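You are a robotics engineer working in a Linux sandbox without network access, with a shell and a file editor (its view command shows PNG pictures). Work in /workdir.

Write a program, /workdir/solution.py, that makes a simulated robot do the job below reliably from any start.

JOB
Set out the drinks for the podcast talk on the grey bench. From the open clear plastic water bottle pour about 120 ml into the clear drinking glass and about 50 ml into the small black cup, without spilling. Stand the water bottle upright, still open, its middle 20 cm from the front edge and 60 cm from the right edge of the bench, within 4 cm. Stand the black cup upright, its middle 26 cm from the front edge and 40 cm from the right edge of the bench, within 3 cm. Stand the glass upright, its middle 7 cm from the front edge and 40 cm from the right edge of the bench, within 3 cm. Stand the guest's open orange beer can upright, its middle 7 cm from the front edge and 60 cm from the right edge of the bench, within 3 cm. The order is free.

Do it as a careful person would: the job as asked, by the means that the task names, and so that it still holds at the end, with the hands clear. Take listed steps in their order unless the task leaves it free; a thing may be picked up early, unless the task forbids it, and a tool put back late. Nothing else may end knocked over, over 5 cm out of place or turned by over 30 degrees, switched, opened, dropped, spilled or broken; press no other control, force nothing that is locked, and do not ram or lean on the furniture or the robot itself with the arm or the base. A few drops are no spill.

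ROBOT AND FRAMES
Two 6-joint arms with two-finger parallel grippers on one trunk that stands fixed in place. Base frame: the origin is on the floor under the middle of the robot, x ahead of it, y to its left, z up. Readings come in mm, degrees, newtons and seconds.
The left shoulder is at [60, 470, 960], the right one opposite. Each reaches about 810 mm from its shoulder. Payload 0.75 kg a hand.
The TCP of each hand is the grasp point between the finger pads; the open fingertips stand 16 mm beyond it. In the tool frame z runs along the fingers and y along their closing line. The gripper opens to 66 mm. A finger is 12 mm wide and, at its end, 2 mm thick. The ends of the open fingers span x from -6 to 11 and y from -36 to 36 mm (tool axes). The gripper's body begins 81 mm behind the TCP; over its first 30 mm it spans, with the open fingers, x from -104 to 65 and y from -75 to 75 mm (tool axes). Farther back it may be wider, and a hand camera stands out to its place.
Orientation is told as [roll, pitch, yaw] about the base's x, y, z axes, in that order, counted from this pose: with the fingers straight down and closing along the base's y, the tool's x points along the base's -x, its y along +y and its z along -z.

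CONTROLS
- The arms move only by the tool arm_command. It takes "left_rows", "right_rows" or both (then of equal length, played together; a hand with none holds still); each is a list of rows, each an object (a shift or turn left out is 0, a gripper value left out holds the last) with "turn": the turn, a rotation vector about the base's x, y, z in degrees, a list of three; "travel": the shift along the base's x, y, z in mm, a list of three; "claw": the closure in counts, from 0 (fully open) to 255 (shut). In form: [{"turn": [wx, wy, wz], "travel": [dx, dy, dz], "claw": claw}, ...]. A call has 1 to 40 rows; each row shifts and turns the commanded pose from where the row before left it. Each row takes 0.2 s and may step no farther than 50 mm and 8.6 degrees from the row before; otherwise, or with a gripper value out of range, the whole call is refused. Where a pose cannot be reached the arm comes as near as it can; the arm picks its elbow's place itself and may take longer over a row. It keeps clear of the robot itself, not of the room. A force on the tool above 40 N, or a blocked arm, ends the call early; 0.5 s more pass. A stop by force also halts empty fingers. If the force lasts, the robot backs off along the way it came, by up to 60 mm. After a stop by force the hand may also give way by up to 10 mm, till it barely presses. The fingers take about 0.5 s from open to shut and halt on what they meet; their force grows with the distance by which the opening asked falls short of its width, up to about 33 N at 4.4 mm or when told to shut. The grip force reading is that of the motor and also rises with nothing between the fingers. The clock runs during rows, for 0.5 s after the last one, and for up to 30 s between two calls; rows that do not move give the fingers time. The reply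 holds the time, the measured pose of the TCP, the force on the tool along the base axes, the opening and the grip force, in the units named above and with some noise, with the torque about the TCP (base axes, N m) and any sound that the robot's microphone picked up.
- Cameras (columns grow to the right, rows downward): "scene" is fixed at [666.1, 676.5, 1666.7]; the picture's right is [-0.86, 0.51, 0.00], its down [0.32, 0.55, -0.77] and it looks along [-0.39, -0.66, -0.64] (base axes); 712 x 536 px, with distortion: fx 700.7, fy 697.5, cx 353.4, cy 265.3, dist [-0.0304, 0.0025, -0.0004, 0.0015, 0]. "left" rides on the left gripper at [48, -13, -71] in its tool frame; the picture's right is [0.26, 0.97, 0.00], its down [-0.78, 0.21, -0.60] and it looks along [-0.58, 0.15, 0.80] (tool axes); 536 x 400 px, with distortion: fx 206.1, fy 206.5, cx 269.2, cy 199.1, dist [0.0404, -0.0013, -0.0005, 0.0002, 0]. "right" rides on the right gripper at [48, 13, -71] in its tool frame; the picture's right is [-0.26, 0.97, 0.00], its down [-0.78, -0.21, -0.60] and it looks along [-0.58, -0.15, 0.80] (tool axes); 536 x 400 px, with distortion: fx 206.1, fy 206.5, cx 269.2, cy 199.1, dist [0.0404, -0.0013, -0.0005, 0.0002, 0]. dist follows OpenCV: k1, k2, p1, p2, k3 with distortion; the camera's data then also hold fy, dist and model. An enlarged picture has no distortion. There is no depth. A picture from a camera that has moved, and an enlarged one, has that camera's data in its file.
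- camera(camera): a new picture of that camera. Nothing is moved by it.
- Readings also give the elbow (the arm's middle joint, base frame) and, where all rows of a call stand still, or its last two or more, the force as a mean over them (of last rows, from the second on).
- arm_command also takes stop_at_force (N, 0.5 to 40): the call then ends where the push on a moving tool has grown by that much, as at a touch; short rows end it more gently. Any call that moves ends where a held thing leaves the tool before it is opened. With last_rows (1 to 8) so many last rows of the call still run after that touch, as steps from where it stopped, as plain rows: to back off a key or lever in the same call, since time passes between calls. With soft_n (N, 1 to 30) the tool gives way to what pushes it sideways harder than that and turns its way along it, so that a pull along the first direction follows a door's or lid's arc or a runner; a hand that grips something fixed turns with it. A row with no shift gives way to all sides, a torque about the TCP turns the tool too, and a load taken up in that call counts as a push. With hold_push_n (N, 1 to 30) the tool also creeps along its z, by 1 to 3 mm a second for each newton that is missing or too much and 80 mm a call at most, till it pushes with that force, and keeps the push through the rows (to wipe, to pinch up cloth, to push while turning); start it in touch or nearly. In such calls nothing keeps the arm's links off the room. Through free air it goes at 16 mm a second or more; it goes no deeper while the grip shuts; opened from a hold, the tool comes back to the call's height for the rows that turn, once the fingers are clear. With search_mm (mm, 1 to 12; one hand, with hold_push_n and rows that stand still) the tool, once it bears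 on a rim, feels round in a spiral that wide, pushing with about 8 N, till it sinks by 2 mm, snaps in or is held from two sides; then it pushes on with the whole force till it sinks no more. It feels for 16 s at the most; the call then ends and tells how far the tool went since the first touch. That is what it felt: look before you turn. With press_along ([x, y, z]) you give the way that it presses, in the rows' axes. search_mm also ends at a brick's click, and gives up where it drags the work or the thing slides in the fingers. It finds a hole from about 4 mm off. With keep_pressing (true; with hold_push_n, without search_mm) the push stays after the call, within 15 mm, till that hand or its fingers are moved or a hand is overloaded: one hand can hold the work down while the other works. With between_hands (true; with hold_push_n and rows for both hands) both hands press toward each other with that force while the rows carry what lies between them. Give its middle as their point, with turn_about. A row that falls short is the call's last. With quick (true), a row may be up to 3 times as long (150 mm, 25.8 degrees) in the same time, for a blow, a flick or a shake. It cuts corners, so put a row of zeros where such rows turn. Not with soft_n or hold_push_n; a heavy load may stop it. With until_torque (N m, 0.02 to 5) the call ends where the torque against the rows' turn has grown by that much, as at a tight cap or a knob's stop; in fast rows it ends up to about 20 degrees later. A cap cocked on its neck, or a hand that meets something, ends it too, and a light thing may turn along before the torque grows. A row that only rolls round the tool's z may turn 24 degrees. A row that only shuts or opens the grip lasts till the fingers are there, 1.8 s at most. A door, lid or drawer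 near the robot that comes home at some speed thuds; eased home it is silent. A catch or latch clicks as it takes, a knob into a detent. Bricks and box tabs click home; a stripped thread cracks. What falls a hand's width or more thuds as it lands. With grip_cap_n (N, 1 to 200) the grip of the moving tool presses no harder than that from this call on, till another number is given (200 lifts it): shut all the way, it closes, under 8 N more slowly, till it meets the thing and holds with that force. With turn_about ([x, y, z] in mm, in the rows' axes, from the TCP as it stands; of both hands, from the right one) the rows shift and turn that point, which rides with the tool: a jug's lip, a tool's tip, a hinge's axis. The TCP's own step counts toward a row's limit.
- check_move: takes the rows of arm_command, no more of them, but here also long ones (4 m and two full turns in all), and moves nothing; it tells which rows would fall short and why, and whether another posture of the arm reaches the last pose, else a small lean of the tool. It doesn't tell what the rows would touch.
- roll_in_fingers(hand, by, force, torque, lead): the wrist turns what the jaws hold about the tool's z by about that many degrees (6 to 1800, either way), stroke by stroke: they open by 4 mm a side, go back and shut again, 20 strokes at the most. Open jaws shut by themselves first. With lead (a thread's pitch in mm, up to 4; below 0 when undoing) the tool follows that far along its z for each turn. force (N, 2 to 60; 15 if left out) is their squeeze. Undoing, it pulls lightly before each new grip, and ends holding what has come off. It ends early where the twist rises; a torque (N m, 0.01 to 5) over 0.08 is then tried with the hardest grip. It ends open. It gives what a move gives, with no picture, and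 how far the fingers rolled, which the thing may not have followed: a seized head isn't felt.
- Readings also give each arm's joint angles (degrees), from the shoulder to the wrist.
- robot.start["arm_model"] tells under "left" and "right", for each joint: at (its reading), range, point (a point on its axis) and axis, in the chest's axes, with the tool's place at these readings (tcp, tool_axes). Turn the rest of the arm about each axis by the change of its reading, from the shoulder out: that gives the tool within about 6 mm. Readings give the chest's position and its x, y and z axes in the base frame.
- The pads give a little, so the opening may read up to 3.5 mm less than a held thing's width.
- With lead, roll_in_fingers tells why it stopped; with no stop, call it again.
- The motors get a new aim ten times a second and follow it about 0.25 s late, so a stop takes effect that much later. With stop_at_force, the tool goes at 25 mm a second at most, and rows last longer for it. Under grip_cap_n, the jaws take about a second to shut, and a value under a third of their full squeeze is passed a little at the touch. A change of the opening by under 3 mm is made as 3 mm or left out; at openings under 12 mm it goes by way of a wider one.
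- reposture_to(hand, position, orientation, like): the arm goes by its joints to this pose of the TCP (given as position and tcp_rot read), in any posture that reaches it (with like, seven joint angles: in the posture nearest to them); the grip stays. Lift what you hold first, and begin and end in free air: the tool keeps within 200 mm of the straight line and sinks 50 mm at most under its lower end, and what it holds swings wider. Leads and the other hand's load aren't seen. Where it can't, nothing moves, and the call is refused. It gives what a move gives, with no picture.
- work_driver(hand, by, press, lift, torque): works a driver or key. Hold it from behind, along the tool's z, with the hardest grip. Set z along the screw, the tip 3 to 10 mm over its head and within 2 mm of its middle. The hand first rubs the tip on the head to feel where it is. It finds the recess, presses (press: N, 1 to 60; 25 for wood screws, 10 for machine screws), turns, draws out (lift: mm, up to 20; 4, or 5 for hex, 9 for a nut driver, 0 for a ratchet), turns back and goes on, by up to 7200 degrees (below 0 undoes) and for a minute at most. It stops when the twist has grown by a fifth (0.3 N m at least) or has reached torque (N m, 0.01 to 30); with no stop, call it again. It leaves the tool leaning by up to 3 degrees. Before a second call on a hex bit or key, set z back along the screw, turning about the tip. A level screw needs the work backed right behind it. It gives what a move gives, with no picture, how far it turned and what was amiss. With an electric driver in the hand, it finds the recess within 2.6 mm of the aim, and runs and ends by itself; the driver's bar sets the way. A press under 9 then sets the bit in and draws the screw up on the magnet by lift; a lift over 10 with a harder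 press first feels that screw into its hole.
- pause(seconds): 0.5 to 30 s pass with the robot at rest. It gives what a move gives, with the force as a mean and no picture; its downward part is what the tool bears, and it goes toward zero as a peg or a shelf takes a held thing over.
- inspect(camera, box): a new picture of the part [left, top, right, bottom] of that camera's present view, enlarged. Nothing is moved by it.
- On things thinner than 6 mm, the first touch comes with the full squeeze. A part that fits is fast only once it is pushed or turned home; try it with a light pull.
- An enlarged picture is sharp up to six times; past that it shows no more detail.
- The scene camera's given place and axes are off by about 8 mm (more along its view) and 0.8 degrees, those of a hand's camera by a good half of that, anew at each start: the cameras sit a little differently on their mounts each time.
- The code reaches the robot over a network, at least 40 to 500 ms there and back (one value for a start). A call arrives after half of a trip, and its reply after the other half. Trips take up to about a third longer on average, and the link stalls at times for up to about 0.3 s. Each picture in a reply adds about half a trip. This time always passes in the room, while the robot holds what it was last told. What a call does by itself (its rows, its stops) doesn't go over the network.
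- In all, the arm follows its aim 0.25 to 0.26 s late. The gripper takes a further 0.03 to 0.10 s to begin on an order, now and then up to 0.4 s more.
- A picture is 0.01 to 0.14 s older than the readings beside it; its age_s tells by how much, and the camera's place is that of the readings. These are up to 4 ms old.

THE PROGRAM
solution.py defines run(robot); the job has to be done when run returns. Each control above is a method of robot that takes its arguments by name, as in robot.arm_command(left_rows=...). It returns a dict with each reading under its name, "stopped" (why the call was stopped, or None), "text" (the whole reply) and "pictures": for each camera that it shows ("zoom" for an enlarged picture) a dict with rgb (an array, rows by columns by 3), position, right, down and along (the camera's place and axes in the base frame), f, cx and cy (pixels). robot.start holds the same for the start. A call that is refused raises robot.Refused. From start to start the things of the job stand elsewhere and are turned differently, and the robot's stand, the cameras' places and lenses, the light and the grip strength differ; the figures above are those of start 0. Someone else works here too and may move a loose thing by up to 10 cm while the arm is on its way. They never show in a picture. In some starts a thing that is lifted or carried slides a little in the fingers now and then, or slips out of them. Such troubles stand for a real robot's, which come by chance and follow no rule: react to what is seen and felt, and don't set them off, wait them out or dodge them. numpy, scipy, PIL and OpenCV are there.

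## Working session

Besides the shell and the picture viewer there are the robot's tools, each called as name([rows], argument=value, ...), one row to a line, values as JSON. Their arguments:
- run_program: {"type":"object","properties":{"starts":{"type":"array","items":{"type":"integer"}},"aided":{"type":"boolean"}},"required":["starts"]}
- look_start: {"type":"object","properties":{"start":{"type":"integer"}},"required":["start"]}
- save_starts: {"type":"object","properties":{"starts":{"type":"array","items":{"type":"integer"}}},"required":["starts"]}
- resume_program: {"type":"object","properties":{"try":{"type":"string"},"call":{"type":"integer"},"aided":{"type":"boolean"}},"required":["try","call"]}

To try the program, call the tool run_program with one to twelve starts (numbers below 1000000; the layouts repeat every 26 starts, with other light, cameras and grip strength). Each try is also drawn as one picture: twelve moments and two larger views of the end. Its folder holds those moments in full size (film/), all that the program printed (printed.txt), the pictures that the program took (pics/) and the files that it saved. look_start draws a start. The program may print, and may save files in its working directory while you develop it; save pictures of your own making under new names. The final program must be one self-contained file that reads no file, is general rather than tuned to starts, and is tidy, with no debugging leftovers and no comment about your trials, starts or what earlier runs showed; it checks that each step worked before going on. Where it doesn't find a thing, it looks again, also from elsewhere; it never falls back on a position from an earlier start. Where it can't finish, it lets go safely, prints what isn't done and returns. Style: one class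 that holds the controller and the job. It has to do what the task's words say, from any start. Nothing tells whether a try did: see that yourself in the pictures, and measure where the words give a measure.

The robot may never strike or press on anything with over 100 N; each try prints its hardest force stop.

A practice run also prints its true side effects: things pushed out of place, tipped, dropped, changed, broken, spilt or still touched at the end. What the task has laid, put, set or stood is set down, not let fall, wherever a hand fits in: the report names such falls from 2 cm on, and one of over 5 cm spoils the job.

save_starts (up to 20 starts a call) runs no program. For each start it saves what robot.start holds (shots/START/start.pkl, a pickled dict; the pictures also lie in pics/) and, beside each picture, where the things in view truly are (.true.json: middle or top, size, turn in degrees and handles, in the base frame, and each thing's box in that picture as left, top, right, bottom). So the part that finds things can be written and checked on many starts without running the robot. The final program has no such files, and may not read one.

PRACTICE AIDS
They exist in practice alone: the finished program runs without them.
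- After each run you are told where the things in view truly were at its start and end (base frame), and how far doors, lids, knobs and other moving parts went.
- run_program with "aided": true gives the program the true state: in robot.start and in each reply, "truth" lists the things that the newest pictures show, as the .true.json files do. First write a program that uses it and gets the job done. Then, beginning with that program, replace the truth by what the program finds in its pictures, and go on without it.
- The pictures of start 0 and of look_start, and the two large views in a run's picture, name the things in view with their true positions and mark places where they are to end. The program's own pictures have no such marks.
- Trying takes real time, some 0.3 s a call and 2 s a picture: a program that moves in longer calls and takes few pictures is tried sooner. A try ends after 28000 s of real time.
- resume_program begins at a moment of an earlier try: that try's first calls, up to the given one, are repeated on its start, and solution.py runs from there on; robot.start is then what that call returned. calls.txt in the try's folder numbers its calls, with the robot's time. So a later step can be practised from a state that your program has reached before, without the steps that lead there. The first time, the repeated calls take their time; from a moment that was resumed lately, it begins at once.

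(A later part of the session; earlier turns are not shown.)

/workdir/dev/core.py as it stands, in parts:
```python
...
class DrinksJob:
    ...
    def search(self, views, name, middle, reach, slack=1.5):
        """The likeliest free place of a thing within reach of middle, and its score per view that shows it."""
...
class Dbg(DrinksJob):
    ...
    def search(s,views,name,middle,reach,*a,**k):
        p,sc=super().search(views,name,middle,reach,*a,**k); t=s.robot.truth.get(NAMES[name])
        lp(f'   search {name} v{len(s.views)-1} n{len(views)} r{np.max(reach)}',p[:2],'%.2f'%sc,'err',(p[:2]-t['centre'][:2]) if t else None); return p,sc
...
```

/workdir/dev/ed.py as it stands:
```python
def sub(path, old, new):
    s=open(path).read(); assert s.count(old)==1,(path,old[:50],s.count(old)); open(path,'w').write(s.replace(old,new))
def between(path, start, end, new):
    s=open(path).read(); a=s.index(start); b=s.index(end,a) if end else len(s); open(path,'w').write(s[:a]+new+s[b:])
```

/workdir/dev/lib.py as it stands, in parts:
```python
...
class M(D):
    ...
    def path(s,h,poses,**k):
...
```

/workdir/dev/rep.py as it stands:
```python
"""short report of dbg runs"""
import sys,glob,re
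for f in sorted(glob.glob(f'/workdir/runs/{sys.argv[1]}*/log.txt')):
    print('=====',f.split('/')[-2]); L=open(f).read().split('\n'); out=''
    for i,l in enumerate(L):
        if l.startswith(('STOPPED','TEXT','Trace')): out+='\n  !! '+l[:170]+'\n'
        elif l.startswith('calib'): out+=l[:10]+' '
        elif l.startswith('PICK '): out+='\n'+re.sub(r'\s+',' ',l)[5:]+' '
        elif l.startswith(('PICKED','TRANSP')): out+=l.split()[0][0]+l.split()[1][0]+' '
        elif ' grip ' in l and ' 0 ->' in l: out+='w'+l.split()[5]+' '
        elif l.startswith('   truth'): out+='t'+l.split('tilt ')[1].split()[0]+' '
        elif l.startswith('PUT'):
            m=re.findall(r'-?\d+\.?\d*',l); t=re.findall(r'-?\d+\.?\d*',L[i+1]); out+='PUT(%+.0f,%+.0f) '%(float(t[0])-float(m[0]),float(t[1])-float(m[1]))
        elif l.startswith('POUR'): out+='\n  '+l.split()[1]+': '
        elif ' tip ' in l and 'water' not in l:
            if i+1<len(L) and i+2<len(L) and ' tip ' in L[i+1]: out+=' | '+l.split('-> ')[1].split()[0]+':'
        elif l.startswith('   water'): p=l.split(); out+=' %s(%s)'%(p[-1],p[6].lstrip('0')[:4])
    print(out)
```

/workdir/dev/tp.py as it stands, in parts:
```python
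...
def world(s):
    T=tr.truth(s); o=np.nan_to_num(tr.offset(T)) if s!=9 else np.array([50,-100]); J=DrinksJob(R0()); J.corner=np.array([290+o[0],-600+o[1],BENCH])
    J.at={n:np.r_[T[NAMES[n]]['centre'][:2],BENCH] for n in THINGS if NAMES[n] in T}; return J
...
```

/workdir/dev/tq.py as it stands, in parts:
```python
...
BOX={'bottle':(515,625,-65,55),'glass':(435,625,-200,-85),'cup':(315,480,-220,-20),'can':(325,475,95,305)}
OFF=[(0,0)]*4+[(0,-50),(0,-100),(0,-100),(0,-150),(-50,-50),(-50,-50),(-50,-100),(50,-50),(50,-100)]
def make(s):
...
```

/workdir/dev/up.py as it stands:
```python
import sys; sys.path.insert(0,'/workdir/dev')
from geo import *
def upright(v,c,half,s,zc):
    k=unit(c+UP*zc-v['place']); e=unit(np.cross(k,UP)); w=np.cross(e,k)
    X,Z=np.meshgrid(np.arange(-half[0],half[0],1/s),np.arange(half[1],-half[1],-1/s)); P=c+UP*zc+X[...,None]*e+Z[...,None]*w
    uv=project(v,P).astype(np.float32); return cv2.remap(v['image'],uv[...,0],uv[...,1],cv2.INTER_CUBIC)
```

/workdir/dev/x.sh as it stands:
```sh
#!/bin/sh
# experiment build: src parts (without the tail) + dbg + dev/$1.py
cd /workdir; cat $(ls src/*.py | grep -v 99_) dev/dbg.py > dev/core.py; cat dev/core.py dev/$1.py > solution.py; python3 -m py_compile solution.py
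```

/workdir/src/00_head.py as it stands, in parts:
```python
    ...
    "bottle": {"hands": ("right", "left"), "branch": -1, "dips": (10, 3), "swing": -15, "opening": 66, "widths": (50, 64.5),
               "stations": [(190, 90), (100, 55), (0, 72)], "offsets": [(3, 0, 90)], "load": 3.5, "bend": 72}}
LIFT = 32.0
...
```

View /workdir/runs/037_start61/film.png

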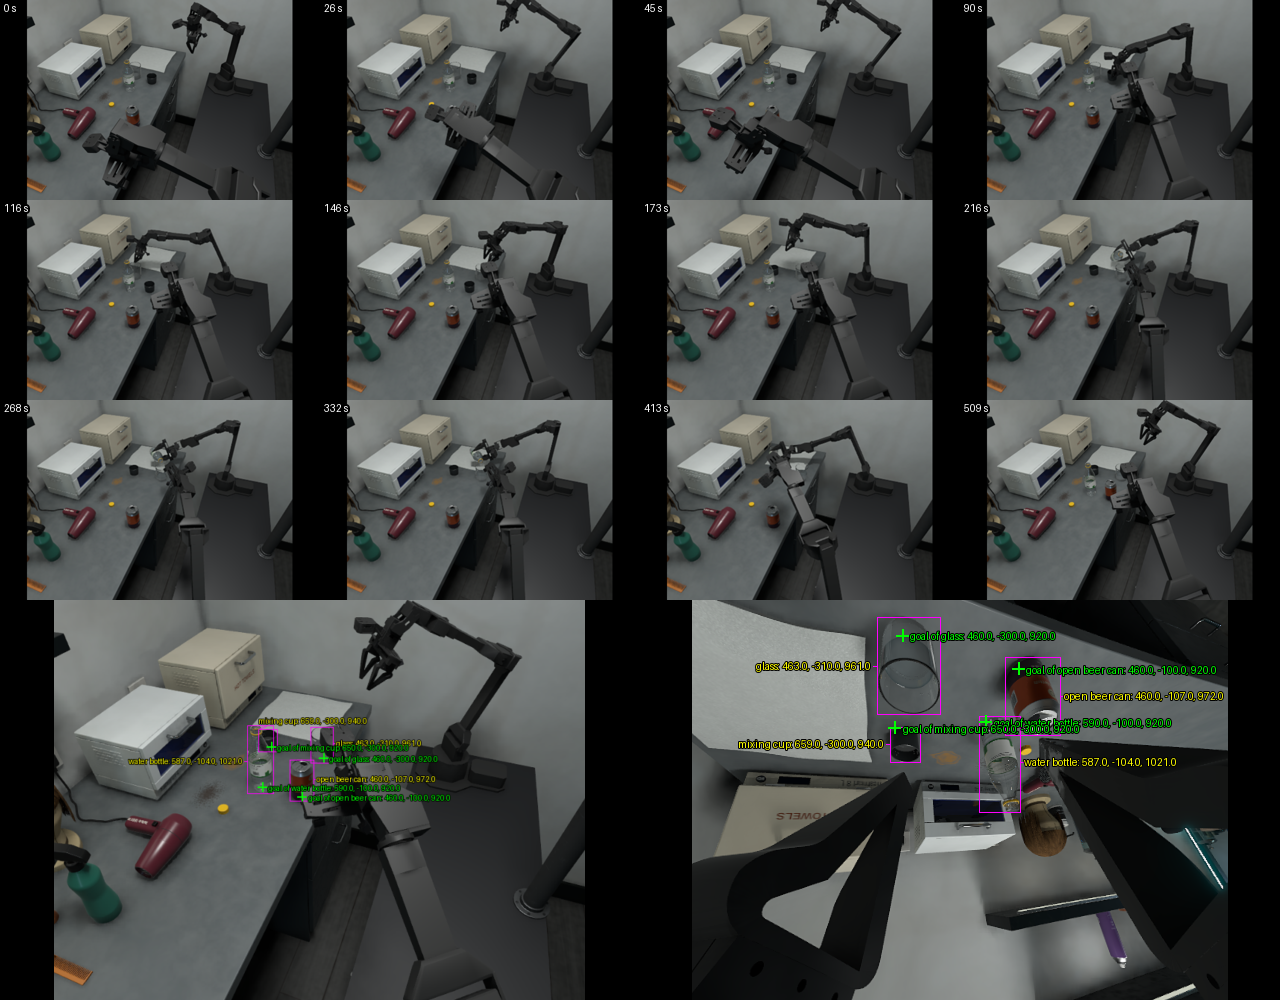

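```bash
cd /workdir && python3 dev/rep.py 037 && cat dev/lv2.py && python3 dev/lv2.py 037
```

```text
===== 037_start58
calib 1075 
glass [ 0. -37.4 84. ] dip 60.0 az 25.07 PF t0 
cup [ 0. -30.4 42. ] dip 60.0 az 31.79 w4.9 PT t6 TT t6 PUT(+4,-1) t0 
glass [ 0. 37.4 84. ] dip 40.0 az 21.38 w6.5 PT t4 TT t4 PUT(+1,+4) t0 
bottle [ 3. 0. 90.] dip 10.0 az 21.15 w58.5 PT t1 TT t1 
  glass:  45(.004) | 66.9: 39(.003) | 75.1: 273(.006) | 79.1: 26(.004) | 81.5: 5(.004) | 84.1: 8(.043) 8(.039) | 86.2: 45(.041) 45(.048) | 87.4: 67(.056) 67(.054) | 89.3: 101(.059) 100(.062) | 88.8: 104(.060) 104(.058) | 89.7: 120(.062) 120(.068)TT t1 
  cup:  1(.969) | 89.6: 14(1.04) 15(1.07) | 90.8: 34(1.00) 34(1.00) | 90.9: 42(1.03) 43(1.04) | 91.2: 50(1.03) 49(1.07)TT t3 PUT(-2,-3) t0 
can [ 0. 0. 85.] dip 45.0 az -49.67 w63.4 PT t1 TT t0 PUT(+4,-2) t0 
===== 037_start59
calib 1175 
cup [ 0. -30.4 42. ] dip 60.0 az 29.02 w5.1 PT t2 TT t2 PUT(+4,+5) t0 
glass [ 0. -37.4 84. ] dip 60.0 az 22.32 w3.9 PT t1 TT t1 PUT(+6,+4) t0 
cup [ 0. 30.4 42. ] dip 60.0 az -4.53 w5.1 PT t1 TT t6 PUT(+5,+8) t0 
bottle [ 3. 0. 90.] dip 10.0 az 17.82 w58.2 PT t1 
  !! STOPPED 137 stopped in row 5 (right hand): the force on the tool passed its limit at 40 N (the readings are from after the stop); the commanded pose is now the measured o
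TF t1 TT t1 PUT(+8,+7) t0 
bottle [ 3. 0. 90.] dip 10.0 az 25.93 w58.0 PT t1 TT t1 
  glass:  124(.007) | 66.9: 42(.004) | 75.7: 46(.005) | 79.3: 24(.006) | 82.0: 38(.033) 38(.039) | 82.9: 62(.057) 62(.053) | 84.7: 94(.066) 94(.067) | 85.1: 109(.074) 109(.075) | 84.5: 110(.076) 109(.074) | 85.3: 120(.070) 119(.073)TT t0 
  cup:  1(1.24) | 85.2: 16(1.05) 16(1.10) | 86.4: 38(1.06) 38(1.07) | 86.4: 48(1.09) 48(1.06)TT t2 PUT(+3,+4) t0 
can [ 0. 0. 85.] dip 45.0 az -34.97 w62.6 PT t1 TT t1 PUT(+6,+1) t0 
===== 037_start61
calib 1348 
cup [ 0. 30.4 42. ] dip 60.0 az 25.95 w5.4 PT t1 TT t1 PUT(+2,+3) t0 
glass [ 0. -37.4 84. ] dip 60.0 az 19.29 w4.8 PT t3 TT t3 PUT(+8,-5) t0 
cup [ 0. 30.4 42. ] dip 60.0 az 34.64 w5.4 PT t1 TT t12 PUT(+10,+5) t0 
bottle [ 3. 0. 90.] dip 10.0 az 15.96 w58.5 PT t1 TT t1 
  glass:  266(.017) | 67.0: 2(.009) | 75.4: 4(.008) | 78.7: 15(.035) 15(.035) | 81.1: 41(.037) 41(.039) | 82.8: 70(.037) 70(.034) | 83.9: 96(.039) 96(.038) | 84.7: 113(.059) 113(.062) | 84.2: 115(.064) 115(.067) | 84.0: 115(.064) 115(.062) | 84.3: 117(.064) 117(.062)TT t2 
  cup:  40(.014) | 84.6: 34(.018) | 86.0: 23(.941) 23(.921) | 86.8: 41(.928) 41(.954) | 86.9: 49(.944) 49(.928)TT t2 PUT(+2,+0) t0 
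can [ 0. 0. 85.] dip 35.0 az -21.31 w62.6 PT t1 TT t1 PUT(+5,-1) t0 
===== 037_start71
calib 1170 
cup [ 0. -30.4 42. ] dip 60.0 az 30.8 w4.6 PT t3 TT t3 PUT(+7,-3) t0 
glass [ 0. -37.4 84. ] dip 60.0 az 27.61 w5.4 PT t3 TT t3 PUT(+6,-5) t0 
cup [ 0. 30.4 42. ] dip 60.0 az 46.03 PF t0 
cup [ 0. 30.4 42. ] dip 60.0 az 9.76 w5.1 PT t1 TT t1 PUT(+4,+2) t0 
bottle [ 3. 0. 90.] dip 10.0 az 6.79 w57.2 PT t1 TT t1 PUT(+5,-4) t0 
bottle [ 3. 0. 90.] dip 10.0 az 25.72 w57.8 PT t0 TT t1 
  glass:  249(.008) | 66.6: 0(.006) | 75.1: 22(.003) | 79.2: 27(.004) | 81.4: 30(.040) 30(.037) | 83.2: 59(.046) 59(.047) | 84.3: 82(.049) 82(.053) | 85.9: 118(.078) 117(.081)TT t2 
  cup:  2(1.23) | 85.1: 2(1.21) | 86.3: 17(1.00) 17(1.01) | 87.3: 34(.927) 34(.964) | 87.5: 45(.944) 45(.972) | 88.0: 53(.964) 54(.956)TT t1 PUT(+4,-1) t0 
can [ 0. 0. 85.] dip 45.0 az -45.8 w62.6 PT t1 TT t1 PUT(+4,+0) t0 
"""last level view of each vessel in each run, upright, with the height read marked"""
import sys; sys.path.insert(0,'/workdir/dev')
from up import *
class R0: start={}
J=DrinksJob(R0()); ims=[]
for f in sorted(glob.glob(f'/workdir/runs/{sys.argv[1]}*/views.pkl')):
    V=pickle.load(open(f,'rb'))
    for n in DRINKS:
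        W=[v for v in V if v.get('vessel',[0])[0]==n]
        if not W: continue
        v=W[-1]; p=v['vessel'][1]; h,S=J.water_edge(v,n,p); S[h<6]=0; k=h[S.argmax()]; H=THINGS[n]['height']
        v=dict(v,image=norm8(v['image'],1.3 if n=='glass' else 2)); r=np.interp(k,*BORES[n]); b=bearing(p-v['place'])
        dots(v['image'],v,np.array([p+heading(b+a)*r+UP*k for a in (-70,-60,-50,50,60,70)]))
        im=upright(v,p,(48,62) if n=='glass' else (36,46.5),2.6 if n=='glass' else 3.467,H/2)[...,::-1].copy(); im=cv2.resize(im,(250,322))
        cv2.putText(im,'%s %.0f ml'%(f.split('/')[-2][9:],content(n,k)),(4,14),0,.5,(0,255,255),1); ims.append(im)
mont(ims,'/workdir/dev/m.png',min(len(ims),6 if len(ims)<13 else 8))
```

View /workdir/dev/m.png

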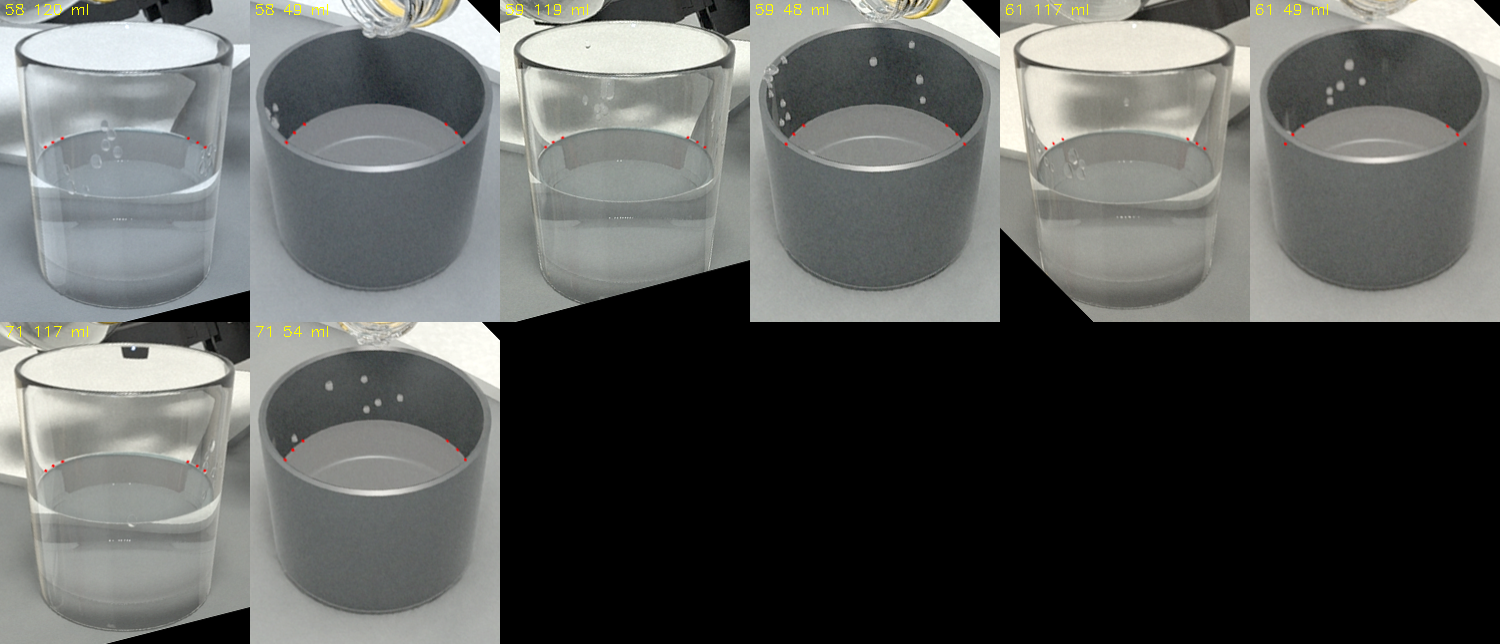

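```bash
cd /workdir && grep -n "watch\|WATCH" runs/037_start61/log.txt | cut -c1-120 | head -60; grep -n -B1 -A8 "PICK cup" runs/037_start71/log.txt | sed -n 12,36p | cut -c1-170
```

```text
40:WATCH 20 cup v 24 [-1.4  1.4  2.4] err [-6.6 -1.   2.4]
42:WATCH 11 cup v 25 [-0.8  0.1  4.3] err [-7.4 -0.9  4.3]
73:WATCH 20 glass v 32 [-3.4 -2.1  7.1] err [-9.2 -3.1  7.1]
75:WATCH 11 glass v 33 [0.5 0.7 5.4] err [-8.7 -2.4  5.4]
106:WATCH 20 cup v 40 [-1.5  2.5  2.6] err [-6.2 -0.5  2.6]
108:WATCH 11 cup v 41 [ 0.2 -0.1  2.8] err [-6.  -0.6  2.8]
140:WATCH 20 bottle v 48 [-4.2  4.4  3.9] err [-7.6 -0.2  3.9]
142:WATCH 11 bottle v 49 [-0.  -0.2  2.1] err [-7.6 -0.4  2.1]
154:   watch 25 glass v 50 [-7.2 10.5  7.4] err [-7.   1.4  7.4]
156:   watch 25 glass v 51 [-5.7 11.1  7.3] err [-7.   1.2  7.3]
161:   watch 25 glass v 54 [-5.5 10.6  6.8] err [-6.9  0.7  6.8]
166:   watch 25 glass v 57 [-5.3 10.6  7. ] err [-6.8  0.7  7. ]
171:   watch 25 glass v 60 [-6.2 12.   7.6] err [-7.6  2.   7.6]
173:   watch 25 glass v 61 [-6.1 11.8  7.5] err [-7.5  1.9  7.5]
178:   watch 25 glass v 64 [-6.4 13.2  7.8] err [-7.8  3.2  7.8]
180:   watch 25 glass v 65 [-6.3 13.   7.7] err [-7.7  3.1  7.7]
185:   watch 25 glass v 68 [-6.2 12.8  7.8] err [-7.6  2.8  7.8]
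187:   watch 25 glass v 69 [-6.  11.8  7.5] err [-7.5  1.9  7.5]
192:   watch 25 glass v 72 [-6.3 12.9  7.9] err [-7.7  3.   7.9]
194:   watch 25 glass v 73 [-6.2 12.8  8.1] err [-7.7  2.8  8.1]
199:   watch 25 glass v 76 [-6.3 12.9  8. ] err [-7.7  2.9  8. ]
201:   watch 25 glass v 77 [-6.3 12.8  7.9] err [-7.7  2.9  7.9]
206:   watch 25 glass v 80 [-6.3 13.1  7.8] err [-7.7  3.2  7.8]
208:   watch 25 glass v 81 [-6.2 13.3  8. ] err [-7.6  3.4  8. ]
213:   watch 25 glass v 84 [-6.  13.   7.7] err [-7.4  3.   7.7]
215:   watch 25 glass v 85 [-6.1 13.4  7.9] err [-7.5  3.4  7.9]
220:   watch 25 glass v 88 [-6.  12.4  7.8] err [-7.4  2.5  7.8]
222:   watch 25 glass v 89 [-6.1 12.6  7.7] err [-7.5  2.7  7.7]
232:   watch 25 cup v 90 [-4.8  5.7  2.6] err [-6.8 -1.4  2.6]
234:   watch 25 cup v 91 [-4.3  5.9  2.4] err [-6.6 -1.4  2.4]
239:   watch 25 cup v 94 [-4.1  5.6  2.5] err [-6.2 -1.7  2.5]
244:   watch 25 cup v 97 [-4.7  5.8  2.1] err [-6.9 -1.5  2.1]
246:   watch 25 cup v 98 [-4.7  5.9  2.3] err [-6.9 -1.3  2.3]
251:   watch 25 cup v 101 [-5.   6.3  2.7] err [-7.1 -1.   2.7]
253:   watch 25 cup v 102 [-5.2  6.9  3.2] err [-7.4 -0.4  3.2]
258:   watch 25 cup v 105 [-4.7  6.1  2.8] err [-6.8 -1.1  2.8]
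260:   watch 25 cup v 106 [-4.7  6.1  2.6] err [-6.9 -1.2  2.6]
289:WATCH 20 can v 113 [2.4 1.1 2.3] err [-2.2 -0.1  2.3]
291:WATCH 11 can v 114 [-0.9  0.9  2.7] err [-3.1  0.8  2.7]
97-   search glass v36 n3 r8 [ 409.4 -256.8] 0.67 err [-4.6  1.2]
98:PICK cup [ 0.  30.4 42. ] dip 60.0 az 46.03
99-#96 t130.5 repost l [-52. -22.  85.   0.  85.   0.] miss [-0.2  0.4  0.5  0.3 -0.  -0.2]
100-#97 t131.6 repost r [ 52. -11.  92.  -3.  69.   6.] miss [-0.4  0.  -0.2  0.1  0.7 -0.4]
101-   search can v39 n3 r8 [391.6 128.8] 0.89 err [-3.4 -1.2]
102-   search bottle v39 n3 r8 [ 653.2 -103. ] 0.47 err [-5.8 -2. ]
103-   search cup v39 n3 r8 [ 399.7 -117.1] 0.94 err [-4.3  0.9]
104-   search glass v39 n3 r8 [ 410.2 -257.8] 0.63 err [-3.8  0.2]
105-#101 t134.2 move r 1 [ 351.8 -123.7 1037. ] miss [-0.1 -2.1  1. ] [-0.2  0.3 -0.6] q [ 51.  -1. 100.  -3.  51.   7.] w 65.9 F8
106-WATCH 20 cup v 40 [-0.3  1.5  1.7] err [-4.6  2.4  1.7]
--
120-   search glass v44 n3 r8 [ 409.4 -257.4] 0.62 err [-4.6  0.6]
121:PICK cup [ 0.  30.4 42. ] dip 60.0 az 9.76
122-#113 t145.4 repost l [-52. -22.  85.   0.  85.   0.] miss [-0.3  0.4  0.4  0.4 -0.  -0.3]
123-#114 t146.9 repost r [ 62.  -6.  86. -24.  81.  52.] miss [-0.3 -0.1  0.3  0.4 -0.1 -0.2]
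124-   search can v47 n3 r8 [390.6 130. ] 0.82 err [-4.4  0. ]
125-   search bottle v47 n3 r8 [ 653.2 -102. ] 0.41 err [-5.8 -1. ]
126-   search cup v47 n3 r8 [ 409.2 -179. ] 1.02 err [-4.8 -0. ]
127-   search glass v47 n3 r8 [ 409.8 -258.6] 0.63 err [-4.2 -0.6]
128-#118 t149.4 move r 1 [ 366.9 -156.  1037. ] miss [-2.3 -1.7  2.4] [0.2 0.1 0.1] q [ 55.   1.  98. -24.  61.  53.] w 65.9 F6
129-WATCH 20 cup v 48 [0.1 2.  1.6] err [-4.7  2.   1.6]
```

```bash
cd /workdir && python3 - <<'E'
import glob,re
for f in sorted(glob.glob('runs/03[3-7]*/log.txt')):
    L=open(f).read().split('\n')
    for i,l in enumerate(L):
        if l.startswith('PICKED True') :
            j=max(k for k in range(i) if L[k].startswith('PICK '))
            k=next(k for k in range(i,len(L)) if L[k].startswith('TRANSP'))
            q=re.search(r'q \[(.*?)\]',L[i-1]).group(1).split(); q2=re.search(r'q \[(.*?)\]',L[k-1])
            if float(q[2])<80 and L[j].split()[1] in('bottle','glass','can'): print(f.split('/')[1],L[j].split()[1],q,'->',q2 and q2.group(1).split(),'STOP' if any('STOPPED' in x for x in L[i:k]) else '')
E
cat src/*.py > /tmp/final.py; awk '{l=length($0); if(l>120) n++; if(l>m)m=l} END{print n,m,NR}' /tmp/final.py
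```

```text
033_start50 glass ['30.', '26.', '65.', '2.', '60.', '-5.'] -> ['35.', '-9.', '111.', '5.', '48.', '-9.'] 
033_start50 bottle ['40.', '46.', '59.', '-84.', '-20.', '80.'] -> None STOP
033_start50 bottle ['41.', '42.', '62.', '-79.', '-20.', '74.'] -> ['31.', '44.', '58.', '-97.', '-69.', '81.'] 
033_start56 glass ['27.', '31.', '57.', '2.', '63.', '-5.'] -> ['35.', '-9.', '110.', '5.', '49.', '-9.'] 
033_start56 bottle ['-43.', '39.', '70.', '-71.', '-22.', '66.'] -> None STOP
034_start26 glass ['35.', '25.', '66.', '3.', '59.', '-6.'] -> ['36.', '-9.', '112.', '5.', '48.', '-9.'] 
034_start26 bottle ['51.', '44.', '59.', '82.', '-20.', '-78.'] -> ['64.', '44.', '59.', '96.', '-69.', '-80.'] 
034_start29 glass ['19.', '30.', '58.', '2.', '62.', '-5.'] -> ['21.', '-20.', '121.', '6.', '49.', '-11.'] 
034_start29 can ['-58.', '25.', '72.', '0.', '37.', '0.'] -> ['-62.', '31.', '63.', '0.', '41.', '-0.'] 
036_start53 glass ['16.', '25.', '65.', '3.', '60.', '-5.'] -> ['21.', '-20.', '121.', '6.', '49.', '-11.'] 
036_start57 glass ['26.', '24.', '69.', '3.', '58.', '-5.'] -> ['36.', '-10.', '112.', '5.', '48.', '-10.'] 
036_start59 glass ['18.', '25.', '66.', '3.', '59.', '-6.'] -> ['25.', '-8.', '110.', '5.', '48.', '-9.'] 
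036_start59 bottle ['39.', '34.', '76.', '66.', '-23.', '-60.'] -> None STOP
037_start59 glass ['18.', '24.', '67.', '3.', '59.', '-6.'] -> ['25.', '-8.', '110.', '4.', '48.', '-9.'] 
037_start59 bottle ['39.', '34.', '75.', '66.', '-23.', '-61.'] -> None STOP
037_start61 glass ['15.', '30.', '58.', '2.', '62.', '-5.'] -> ['16.', '-4.', '106.', '4.', '49.', '-8.'] 
037_start71 glass ['23.', '16.', '79.', '3.', '54.', '-6.'] -> ['25.', '-8.', '110.', '5.', '48.', '-9.'] 
037_start71 bottle ['41.', '41.', '63.', '85.', '-34.', '-77.'] -> ['57.', '40.', '66.', '92.', '-64.', '-77.'] 
17 128 1219
```

```bash
cd /workdir && python3 - <<'E'
import glob,re
for f in sorted(glob.glob('runs/0[23]*/log.txt')):
    L=open(f).read().split('\n')
    for i,l in enumerate(L):
        if l.startswith('PICKED True') :
          try:
            j=max(k for k in range(i) if L[k].startswith('PICK '))
            k=next(k for k in range(i,len(L)) if L[k].startswith('TRANSP'))
            q=re.search(r'q \[(.*?)\]',L[i-1]).group(1).split(); q2=re.search(r'q \[(.*?)\]',L[k-1])
            r=[x for x in L[i:] if 'brink' in x and 'poured 0' not in x][:1]
            if float(q[2])<100 and L[j].split()[1] in('bottle',): print(f.split('/')[1],q,L[i-1].split()[-1],'->',q2 and q2.group(1).split()[:3],'STOP' if any('STOPPED' in x for x in L[i:k]) else '', r and r[0].split('poured')[1][:22])
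          except Exception as e: pass
E
```

```text
028_start32 ['43.', '25.', '91.', '54.', '-27.', '-47.'] F13 -> ['-9.', '-8.', '138.']  []
033_start50 ['40.', '46.', '59.', '-84.', '-20.', '80.'] F28 -> None STOP  36 R 224 brink 271 w 
033_start50 ['41.', '42.', '62.', '-79.', '-20.', '74.'] F11 -> ['31.', '44.', '58.']   36 R 224 brink 271 w 
033_start50 ['55.', '25.', '92.', '54.', '-27.', '-46.'] F14 -> ['6.', '-9.', '140.']   36 R 224 brink 271 w 
033_start56 ['-43.', '39.', '70.', '-71.', '-22.', '66.'] F22 -> None STOP  7 R 332 brink 383 w 5
033_start56 ['53.', '30.', '83.', '61.', '-25.', '-55.'] F14 -> ['7.', '-9.', '140.']   7 R 332 brink 383 w 5
034_start26 ['51.', '44.', '59.', '82.', '-20.', '-78.'] F13 -> ['64.', '44.', '59.']   27 R 232 brink 282 w 
034_start26 ['54.', '26.', '91.', '54.', '-26.', '-47.'] F2 -> ['7.', '-9.', '140.']   27 R 232 brink 282 w 
034_start29 ['42.', '30.', '84.', '59.', '-24.', '-52.'] F13 -> ['-19.', '-6.', '137.']   37 R 283 brink 339 w 
036_start53 ['48.', '26.', '89.', '56.', '-27.', '-49.'] F13 -> ['-16.', '5.', '122.']   41 R 212 brink 254 w 
036_start57 ['53.', '27.', '89.', '71.', '-37.', '-60.'] F14 -> ['2.', '10.', '116.']   11 R 272 brink 319 w 
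036_start59 ['39.', '34.', '76.', '66.', '-23.', '-60.'] F14 -> None STOP  5 R 324 brink 370 w 5
036_start59 ['47.', '26.', '90.', '55.', '-27.', '-49.'] F15 -> ['-8.', '12.', '113.']   5 R 324 brink 370 w 5
037_start58 ['43.', '24.', '93.', '53.', '-27.', '-46.'] F13 -> ['-7.', '-0.', '130.']   8 R 210 brink 264 w 5
037_start59 ['39.', '34.', '75.', '66.', '-23.', '-61.'] F14 -> None STOP  38 R 284 brink 332 w 
037_start59 ['48.', '26.', '92.', '53.', '-27.', '-46.'] F15 -> ['-9.', '12.', '114.']   38 R 284 brink 332 w 
037_start61 ['38.', '26.', '90.', '56.', '-27.', '-49.'] F12 -> ['-17.', '14.', '110.']   15 R 323 brink 379 w 
037_start71 ['41.', '41.', '63.', '85.', '-34.', '-77.'] F13 -> ['57.', '40.', '66.']   30 R 278 brink 336 w 
037_start71 ['48.', '25.', '93.', '54.', '-27.', '-47.'] F3 -> ['-8.', '12.', '113.']   30 R 278 brink 336 w 
```

```bash
cd /workdir && python3 - <<'E'
import sys; sys.path.insert(0,'dev')
from ed import *
sub('dev/tp.py','np.array([50,-100])','np.array([100,-100])')
sub('dev/tq.py','(50,-50),(50,-100)]','(50,-50),(100,-100)]')
sub('src/00_head.py','"bend": 72','"bend": 79')
E
sh dev/x.sh e18 && (timeout 570 python3 dev/tq.py '[7,8,9,10,23,25,3,17]' > /tmp/a.txt 2>&1 & SEED=1 timeout 570 python3 dev/tq.py '[7,8,9,10,23,25,3,17]' > /tmp/b.txt 2>&1; wait); sort -n /tmp/a.txt /tmp/b.txt | cut -c1-330; (PUSH=1 timeout 570 python3 dev/tq.py 'range(0,120,2)' > /tmp/a.txt 2>&1 & PUSH=1 timeout 570 python3 dev/tq.py 'range(1,120,2)' > /tmp/b.txt 2>&1; wait); cat /tmp/a.txt /tmp/b.txt | wc -l; sort -n /tmp/a.txt /tmp/b.txt | grep "FAIL\|NOROUTE\|HIGH\|FULL\|Trace\|Error" | cut -c1-520
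```

```text
3 [ 290. -700.] | cup r d60 s+1 0 q105 >0 q90 | gla r d60 s+1 0 q58 >0 q58 | bot r d10 s+0 -15 q84 [g 30/70 v259/20] [c 20/75 v379/42] >-15 q93 | can l d45 s+0 0 q84 >0 q62  5s
3 [ 290. -700.] | cup r d60 s+1 0 q105 >0 q90 | gla r d60 s-1 0 q59 >0 q59 | bot r d10 s+0 -15 q84 [g 30/70 v259/20] [c 20/75 v419/42] >-15 q95 | can l d45 s+0 0 q84 >0 q62  5s
7 [ 340. -650.] | cup r d60 s-1 0 q107 >[150 490]0 q87 | gla r d60 s-1 0 q62 >0 q62 | cup r d60 s+1 -10 q84 >0 q71 | bot r d10 s+0 -15 q73 >-41 q73 | bot r d10 s+0 -15 q90 [g 35/70 v259/20] [c -10/70 v339/42] >-15 q82 | can l d45 s+0 0 q122 >0 q69  7s
7 [ 340. -650.] | cup r d60 s-1 0 q108 >[150 490]0 q87 | gla r d60 s-1 0 q64 >0 q64 | cup r d60 s+1 -50 q68 >0 q67 | bot r d10 s+0 -25 q67 >-46 q67 | bot r d10 s+0 -15 q87 [g 35/70 v259/20] [c -10/70 v379/42] >-15 q81 | can l d45 s+0 0 q122 >0 q69  7s
8 [ 290. -600.] | cup r d60 s-1 0 q104 >20 q72 | gla r d60 s-1 0 q95 >0 q95 | bot r d3 s+0 15 q79 >-15 q79 | bot r d10 s+0 -15 q92 [g 35/70 v259/20] [c -10/70 v259/42] >-15 q84 | can l d45 s+0 0 q117 >0 q90  6s
8 [ 290. -600.] | cup r d60 s-1 0 q104 >20 q72 | gla r d60 s-1 0 q95 >0 q95 | bot r d3 s+0 15 q80 >-15 q80 | bot r d10 s+0 -15 q89 [g 35/70 v259/20] [c -10/70 v259/42] >-15 q84 | can l d45 s+0 0 q117 >0 q90  5s
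9 [ 390. -700.] | cup r d60 s-1 0 q94 >[150 490]0 q83 | gla r d60 s-1 0 q52 >0 q52 | cup r d60 s+1 -30 q74 >0 q59 | bot r d10 s+0 -15 q86 [g 35/70 v259/20] [c 35/75 v419/39] >-15 q37 | can l d35 s+0 20 q100 >0 q53  6s
9 [ 390. -700.] | cup r d60 s-1 0 q96 >[105 535]0 q87 | gla r d60 s-1 0 q55 >0 q55 | cup r d60 s+1 0 q89 >0 q59 | bot r d10 s+0 -15 q88 [g 35/70 v259/20] [c 30/75 v459/39] >-15 q35 | can l d35 s+0 20 q99 >0 q53  6s
10 [ 290. -600.] | cup r d60 s-1 0 q102 >[150 490]0 q89 | gla r d50 s-1 0 q62 >0 q62 | cup r d60 s+1 -50 q69 >0 q69 | bot r d10 s+0 25 q68 >45 q68 | bot r d10 s+0 -15 q88 [g 35/70 v259/20] [c -10/70 v259/42] >-15 q83 | can l d45 s+0 0 q108 >0 q90  7s
10 [ 290. -600.] | cup r d60 s-1 0 q103 >[150 490]0 q89 | gla r d50 s-1 0 q60 >0 q60 | cup r d60 s+1 -40 q73 >0 q70 | bot r d10 s+0 25 q67 >47 q67 | bot r d10 s+0 -15 q88 [g 35/70 v259/20] [c -10/70 v259/42] >-15 q82 | can l d45 s+0 0 q108 >0 q90  7s
17 [ 290. -650.] | cup r d60 s-1 0 q109 >0 q85 | gla r d60 s-1 0 q62 >0 q62 | bot r d10 s+0 -15 q87 [g 30/70 v259/20] [c -15/70 v299/42] >-15 q89 | can l d45 s+0 0 q106 >0 q77  5s
17 [ 290. -650.] | cup r d60 s-1 0 q110 >0 q85 | gla r d60 s-1 0 q64 >0 q64 | bot r d10 s+0 -15 q87 [g 30/70 v259/20] [c -10/70 v299/42] >-15 q90 | can l d45 s+0 0 q106 >0 q77  5s
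23 [ 290. -600.] | cup r d60 s-1 0 q117 >0 q79 | gla r d60 s-1 0 q55 >0 q55 | bot r d10 s+0 -15 q75 >-39 q75 | bot r d10 s+0 -15 q91 [g 35/70 v259/20] [c -10/70 v259/42] >-15 q81 | can l d45 s+0 0 q124 >0 q90  5s
23 [ 290. -600.] | cup r d60 s-1 0 q119 >0 q79 | gla r d60 s-1 0 q55 >0 q55 | bot r d10 s+0 -15 q75 >-39 q75 | bot r d10 s+0 -15 q92 [g 35/70 v259/20] [c -10/70 v259/42] >-15 q82 | can l d45 s+0 0 q125 >0 q90  5s
25 [ 290. -600.] | gla r d60 s-1 0 q63 >0 q63 | cup r d60 s+1 0 q100 >0 q73 | bot r d10 s+0 15 q74 >40 q74 | bot r d10 s+0 -15 q88 [g 35/70 v259/20] [c -10/70 v299/42] >-15 q83 | can l d45 s+0 0 q100 >0 q90  5s
25 [ 290. -600.] | gla r d60 s-1 0 q66 >0 q66 | cup r d60 s+1 0 q99 >0 q75 | bot r d10 s+0 15 q71 >43 q71 | bot r d10 s+0 -15 q90 [g 35/70 v259/20] [c -10/70 v299/42] >-15 q84 | can l d45 s+0 0 q99 >0 q90  5s
120
32 [ 340. -650.] push bottle| cup r d60 s-1 0 q105 >0 q71 | gla r d60 s-1 -20 q50 >0 q50  FAIL there is no clear way to fetch the bottle {'bottle': [377, 590], 'glass': [246, 513], 'cup': [96, 439], 'can': [147, 864]} 2s
52 [ 390. -700.] push glass| cup r d60 s-1 0 q94 >30 q42 | gla r d60 s-1 0 q87 >0 q87  FAIL there is no clear way to fetch the bottle {'bottle': [329, 642], 'glass': [143, 414], 'cup': [38, 576], 'can': [44, 797]} 4s
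60 [ 290. -600.] push glass| cup r d60 s-1 0 q78 >0 q78  FAIL the glass can't be placed {'bottle': [227, 541], 'glass': [349, 563], 'cup': [115, 573], 'can': [183, 777]} 2s
68 [ 290. -700.] push bottle| cup r d60 s-1 0 q115 >0 q90 | gla r d60 s-1 0 q69 >0 q69  FAIL there is no clear way to fetch the bottle {'bottle': [386, 591], 'glass': [263, 512], 'cup': [139, 406], 'can': [113, 823]} 4s
94 [ 290. -600.] push bottle| cup r d60 s-1 -30 q103 >10 q76 | gla r d60 s-1 0 q91 >0 q91  FAIL there is no clear way to fetch the bottle {'bottle': [380, 609], 'glass': [153, 437], 'cup': [68, 492], 'can': [168, 759]} 3s
```

```bash
cd /workdir && awk 'length($0)>120{print FILENAME":"FNR": "$0}' src/*.py; python3 -m pyflakes /tmp/final.py 2>&1 | head; python3 -m pycodestyle --version; python3 -m flake8 --version
```

```text
src/00_head.py:53:     "bottle": {"radius": 32.2, "height": 213, "sure": 0.25, "rims": [(15.6, 199.3, 120), (32.2, 61.5, 70), (32.2, 111.5, 70)],
src/00_head.py:61: RIM_GRIP = {"hands": ("right", "left"), "branch": 1, "dips": (60, 50, 72, 40), "swing": 0, "opening": 30, "widths": (1.5, 12),
src/00_head.py:66:     "can": {"hands": ("left", "right"), "branch": 1, "dips": (45, 35, 55), "swing": 0, "opening": 66, "widths": (58, 65.5),
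src/00_head.py:68:     "bottle": {"hands": ("right", "left"), "branch": -1, "dips": (10, 3), "swing": -15, "opening": 66, "widths": (50, 64.5),
src/40_find.py:8:             red, green, blue = np.log(cv2.GaussianBlur(view["image"].astype(np.float32), (0, 0), 0.6) + 4).transpose(2, 0, 1)
src/40_find.py:78:             score, shown = np.hstack([np.sum([self.likeness(view, name, part, max(step / 2, slack)) for view in views], 0)
src/50_plan.py:22:                 gaps.append(np.hypot(np.maximum(aside, 0), np.maximum(above, 0)) + np.minimum(np.maximum(aside, above), 0))
src/50_plan.py:61:         return q, min(self.clearance(self.balls(hand, q, hold["widths"][1]), [name]), self.room_for(name, foot, tip, ignore))
src/50_plan.py:121:                 azimuth = bearing(foot - shoulder) + (swings[0] if far else np.average(swings, weights=1 / distances(foot)))
src/50_plan.py:144:                     price = cost + cell * np.hypot(*step) * (1 + max(40 - seen[near], 0) / 8 + max(14 - joint_room(q), 0) / 3)
src/50_plan.py:198:             free = [spot for spot in [self.goal(other)] + nearest if min(np.linalg.norm(spot - place) for place in taken) > 105]
src/60_carry.py:76:                 and self.move(hand, *self.holding(self.hold, end + UP * LIFT, azimuth), step=8, within=3) and self.holds())
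src/70_pour.py:31:                 enumerate(WATER[name]["elevations"]), range(260, 521, 40), (0, -15, 15), (0, -60, 60, -120, 120), (1, -1)):
src/70_pour.py:38:                 if room > 25 and self.clearance(np.linspace(np.r_[target, 40], np.r_[eye, 10], 12), [name], KEEP_OUT[1:]) > 0:
src/70_pour.py:52:         steps = cv2.filter2D(unrolled, -1, np.r_[np.ones(6), 0, -np.ones(6)][:, None] / 6, borderType=cv2.BORDER_REPLICATE)
src/70_pour.py:156:             move = None if plan else self.next_move(["bottle"], self.pouring_plan) or self.next_move(["bottle"], self.plan)
src/80_job.py:29:                 + [f"the {name} isn't on its place" for name in THINGS if name not in self.at or self.misplaced([name])])
python3.13: No module named pyflakes
python3.13: No module named pycodestyle
python3.13: No module named flake8
```

```bash
cd /workdir && sed -n '/PICK glass/,/PICKED/p' runs/037_start58/log.txt | head -14 | cut -c1-170; echo; sed -n 98,114p runs/037_start71/log.txt | cut -c1-170; for f in runs/03[3-7]*/log.txt; do echo $f $(grep -c "PICKED False" $f); done
```

```text
PICK glass [  0.  -37.4  84. ] dip 60.0 az 25.07
#43 t69.5 repost l [-59. -22.  85.   0.  85.   0.] miss [ 0.2  1.3  0.1 -0.3  0.2  0.2]
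#44 t70.9 repost r [19.  0. 71.  3. 79. -6.] miss [ 0.1 -0.1  1.1  0.   0.2 -0. ]
   search can v23 n3 r8 [338.6 141.8] 0.93 err [-3.4 -0.2]
   search cup v23 n3 r8 [ 413.4 -249.6] 0.95 err [-4.6  1.4]
   search bottle v23 n3 r8 [568.8 -98.4] 0.56 err [-3.2  0.6]
   search glass v23 n3 r8 [ 547.2 -242.8] 0.60 err [-3.8  1.2]
#48 t73.6 move r 1 [ 528.1 -292.4 1079. ] miss [-1.7  1.2 -1.8] [-0.2  0.8  0.1] q [20.  8. 81.  3. 62. -6.] w 66.1 F6
WATCH 20 glass v 24 [-0.3 -2.4  3.7] err [-4.1 -1.2  3.7]
#50 t75.6 move r 1 [ 562.7 -279.1 1031. ] miss [0.6 0.  1.2] [ 0.1 -0.2 -0.2] q [20. 16. 79.  3. 55. -6.] w 30.1 F16
WATCH 11 glass v 25 None err None
#52 t77.0 move r 1 [ 562.7 -279.1 1031. ] miss [ 0.2 -0.4 -2.5] [-0.1  0.3 -0. ] q [20. 16. 80.  3. 54. -6.] w 30.1 F12
#53 t78.6 move r 1 [ 528.4 -294.9 1078.8] miss [-0.8 -0.4 -2.6] [-0.1  0.4  0.1] q [19.  8. 82.  3. 60. -6.] w 30.1 F17
#54 t80.3 move r 1 [ 475.9 -319.2 1183.2] miss [-0.3 -0.1  0.1] [ 0.2 -0.1 -0.3] q [19. -0. 72.  3. 78. -6.] w 66.1 F7

PICK cup [ 0.  30.4 42. ] dip 60.0 az 46.03
#96 t130.5 repost l [-52. -22.  85.   0.  85.   0.] miss [-0.2  0.4  0.5  0.3 -0.  -0.2]
#97 t131.6 repost r [ 52. -11.  92.  -3.  69.   6.] miss [-0.4  0.  -0.2  0.1  0.7 -0.4]
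   search can v39 n3 r8 [391.6 128.8] 0.89 err [-3.4 -1.2]
   search bottle v39 n3 r8 [ 653.2 -103. ] 0.47 err [-5.8 -2. ]
   search cup v39 n3 r8 [ 399.7 -117.1] 0.94 err [-4.3  0.9]
   search glass v39 n3 r8 [ 410.2 -257.8] 0.63 err [-3.8  0.2]
#101 t134.2 move r 1 [ 351.8 -123.7 1037. ] miss [-0.1 -2.1  1. ] [-0.2  0.3 -0.6] q [ 51.  -1. 100.  -3.  51.   7.] w 65.9 F8
WATCH 20 cup v 40 [-0.3  1.5  1.7] err [-4.6  2.4  1.7]
#103 t136.3 move r 1 [377.5 -94.5 989. ] miss [ 0.1 -0.2  0.8] [ 0.   0.1 -0.2] q [51.  9. 98. -3. 44.  7.] w 30.0 F15
WATCH 11 cup v 41 None err None
#105 t137.7 move r 1 [377.5 -94.5 989. ] miss [1.2 1.1 1.3] [ 0.4 -0.2 -0.1] q [51.  9. 98. -3. 43.  7.] w 30.0 F5
#106 t139.3 move r 1 [ 351.5 -121.4 1037. ] miss [-1.4 -0.6 -6.3] [-0.4  0.6 -0.1] q [ 51.   0. 100.  -3.  50.   7.] w 30.0 F12
#107 t140.9 move r 1 [ 311.5 -162.7 1141.6] miss [ 0.6  0.4 -1.7] [-0.1  0.2  0.5] q [ 52. -11.  92.  -3.  70.   6.] w 65.9 F9
PICKED False
   truth cup [414.0, -179.0, 940.0] tilt 0 yaw -80.0 [915.0, 965.0]
#108 t141.8 repost l [-52. -22.  85.   0.  85.   0.] miss [-0.2  0.4  0.4  0.3 -0.  -0.2]
runs/033_start50/log.txt 0
runs/033_start56/log.txt 1
runs/033_start67/log.txt 0
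runs/034_start26/log.txt 0
runs/034_start28/log.txt 0
runs/034_start29/log.txt 0
runs/035_start29/log.txt 0
runs/036_start53/log.txt 2
runs/036_start57/log.txt 2
runs/036_start58/log.txt 1
runs/036_start59/log.txt 33
runs/037_start58/log.txt 1
runs/037_start59/log.txt 0
runs/037_start61/log.txt 0
runs/037_start71/log.txt 1
```

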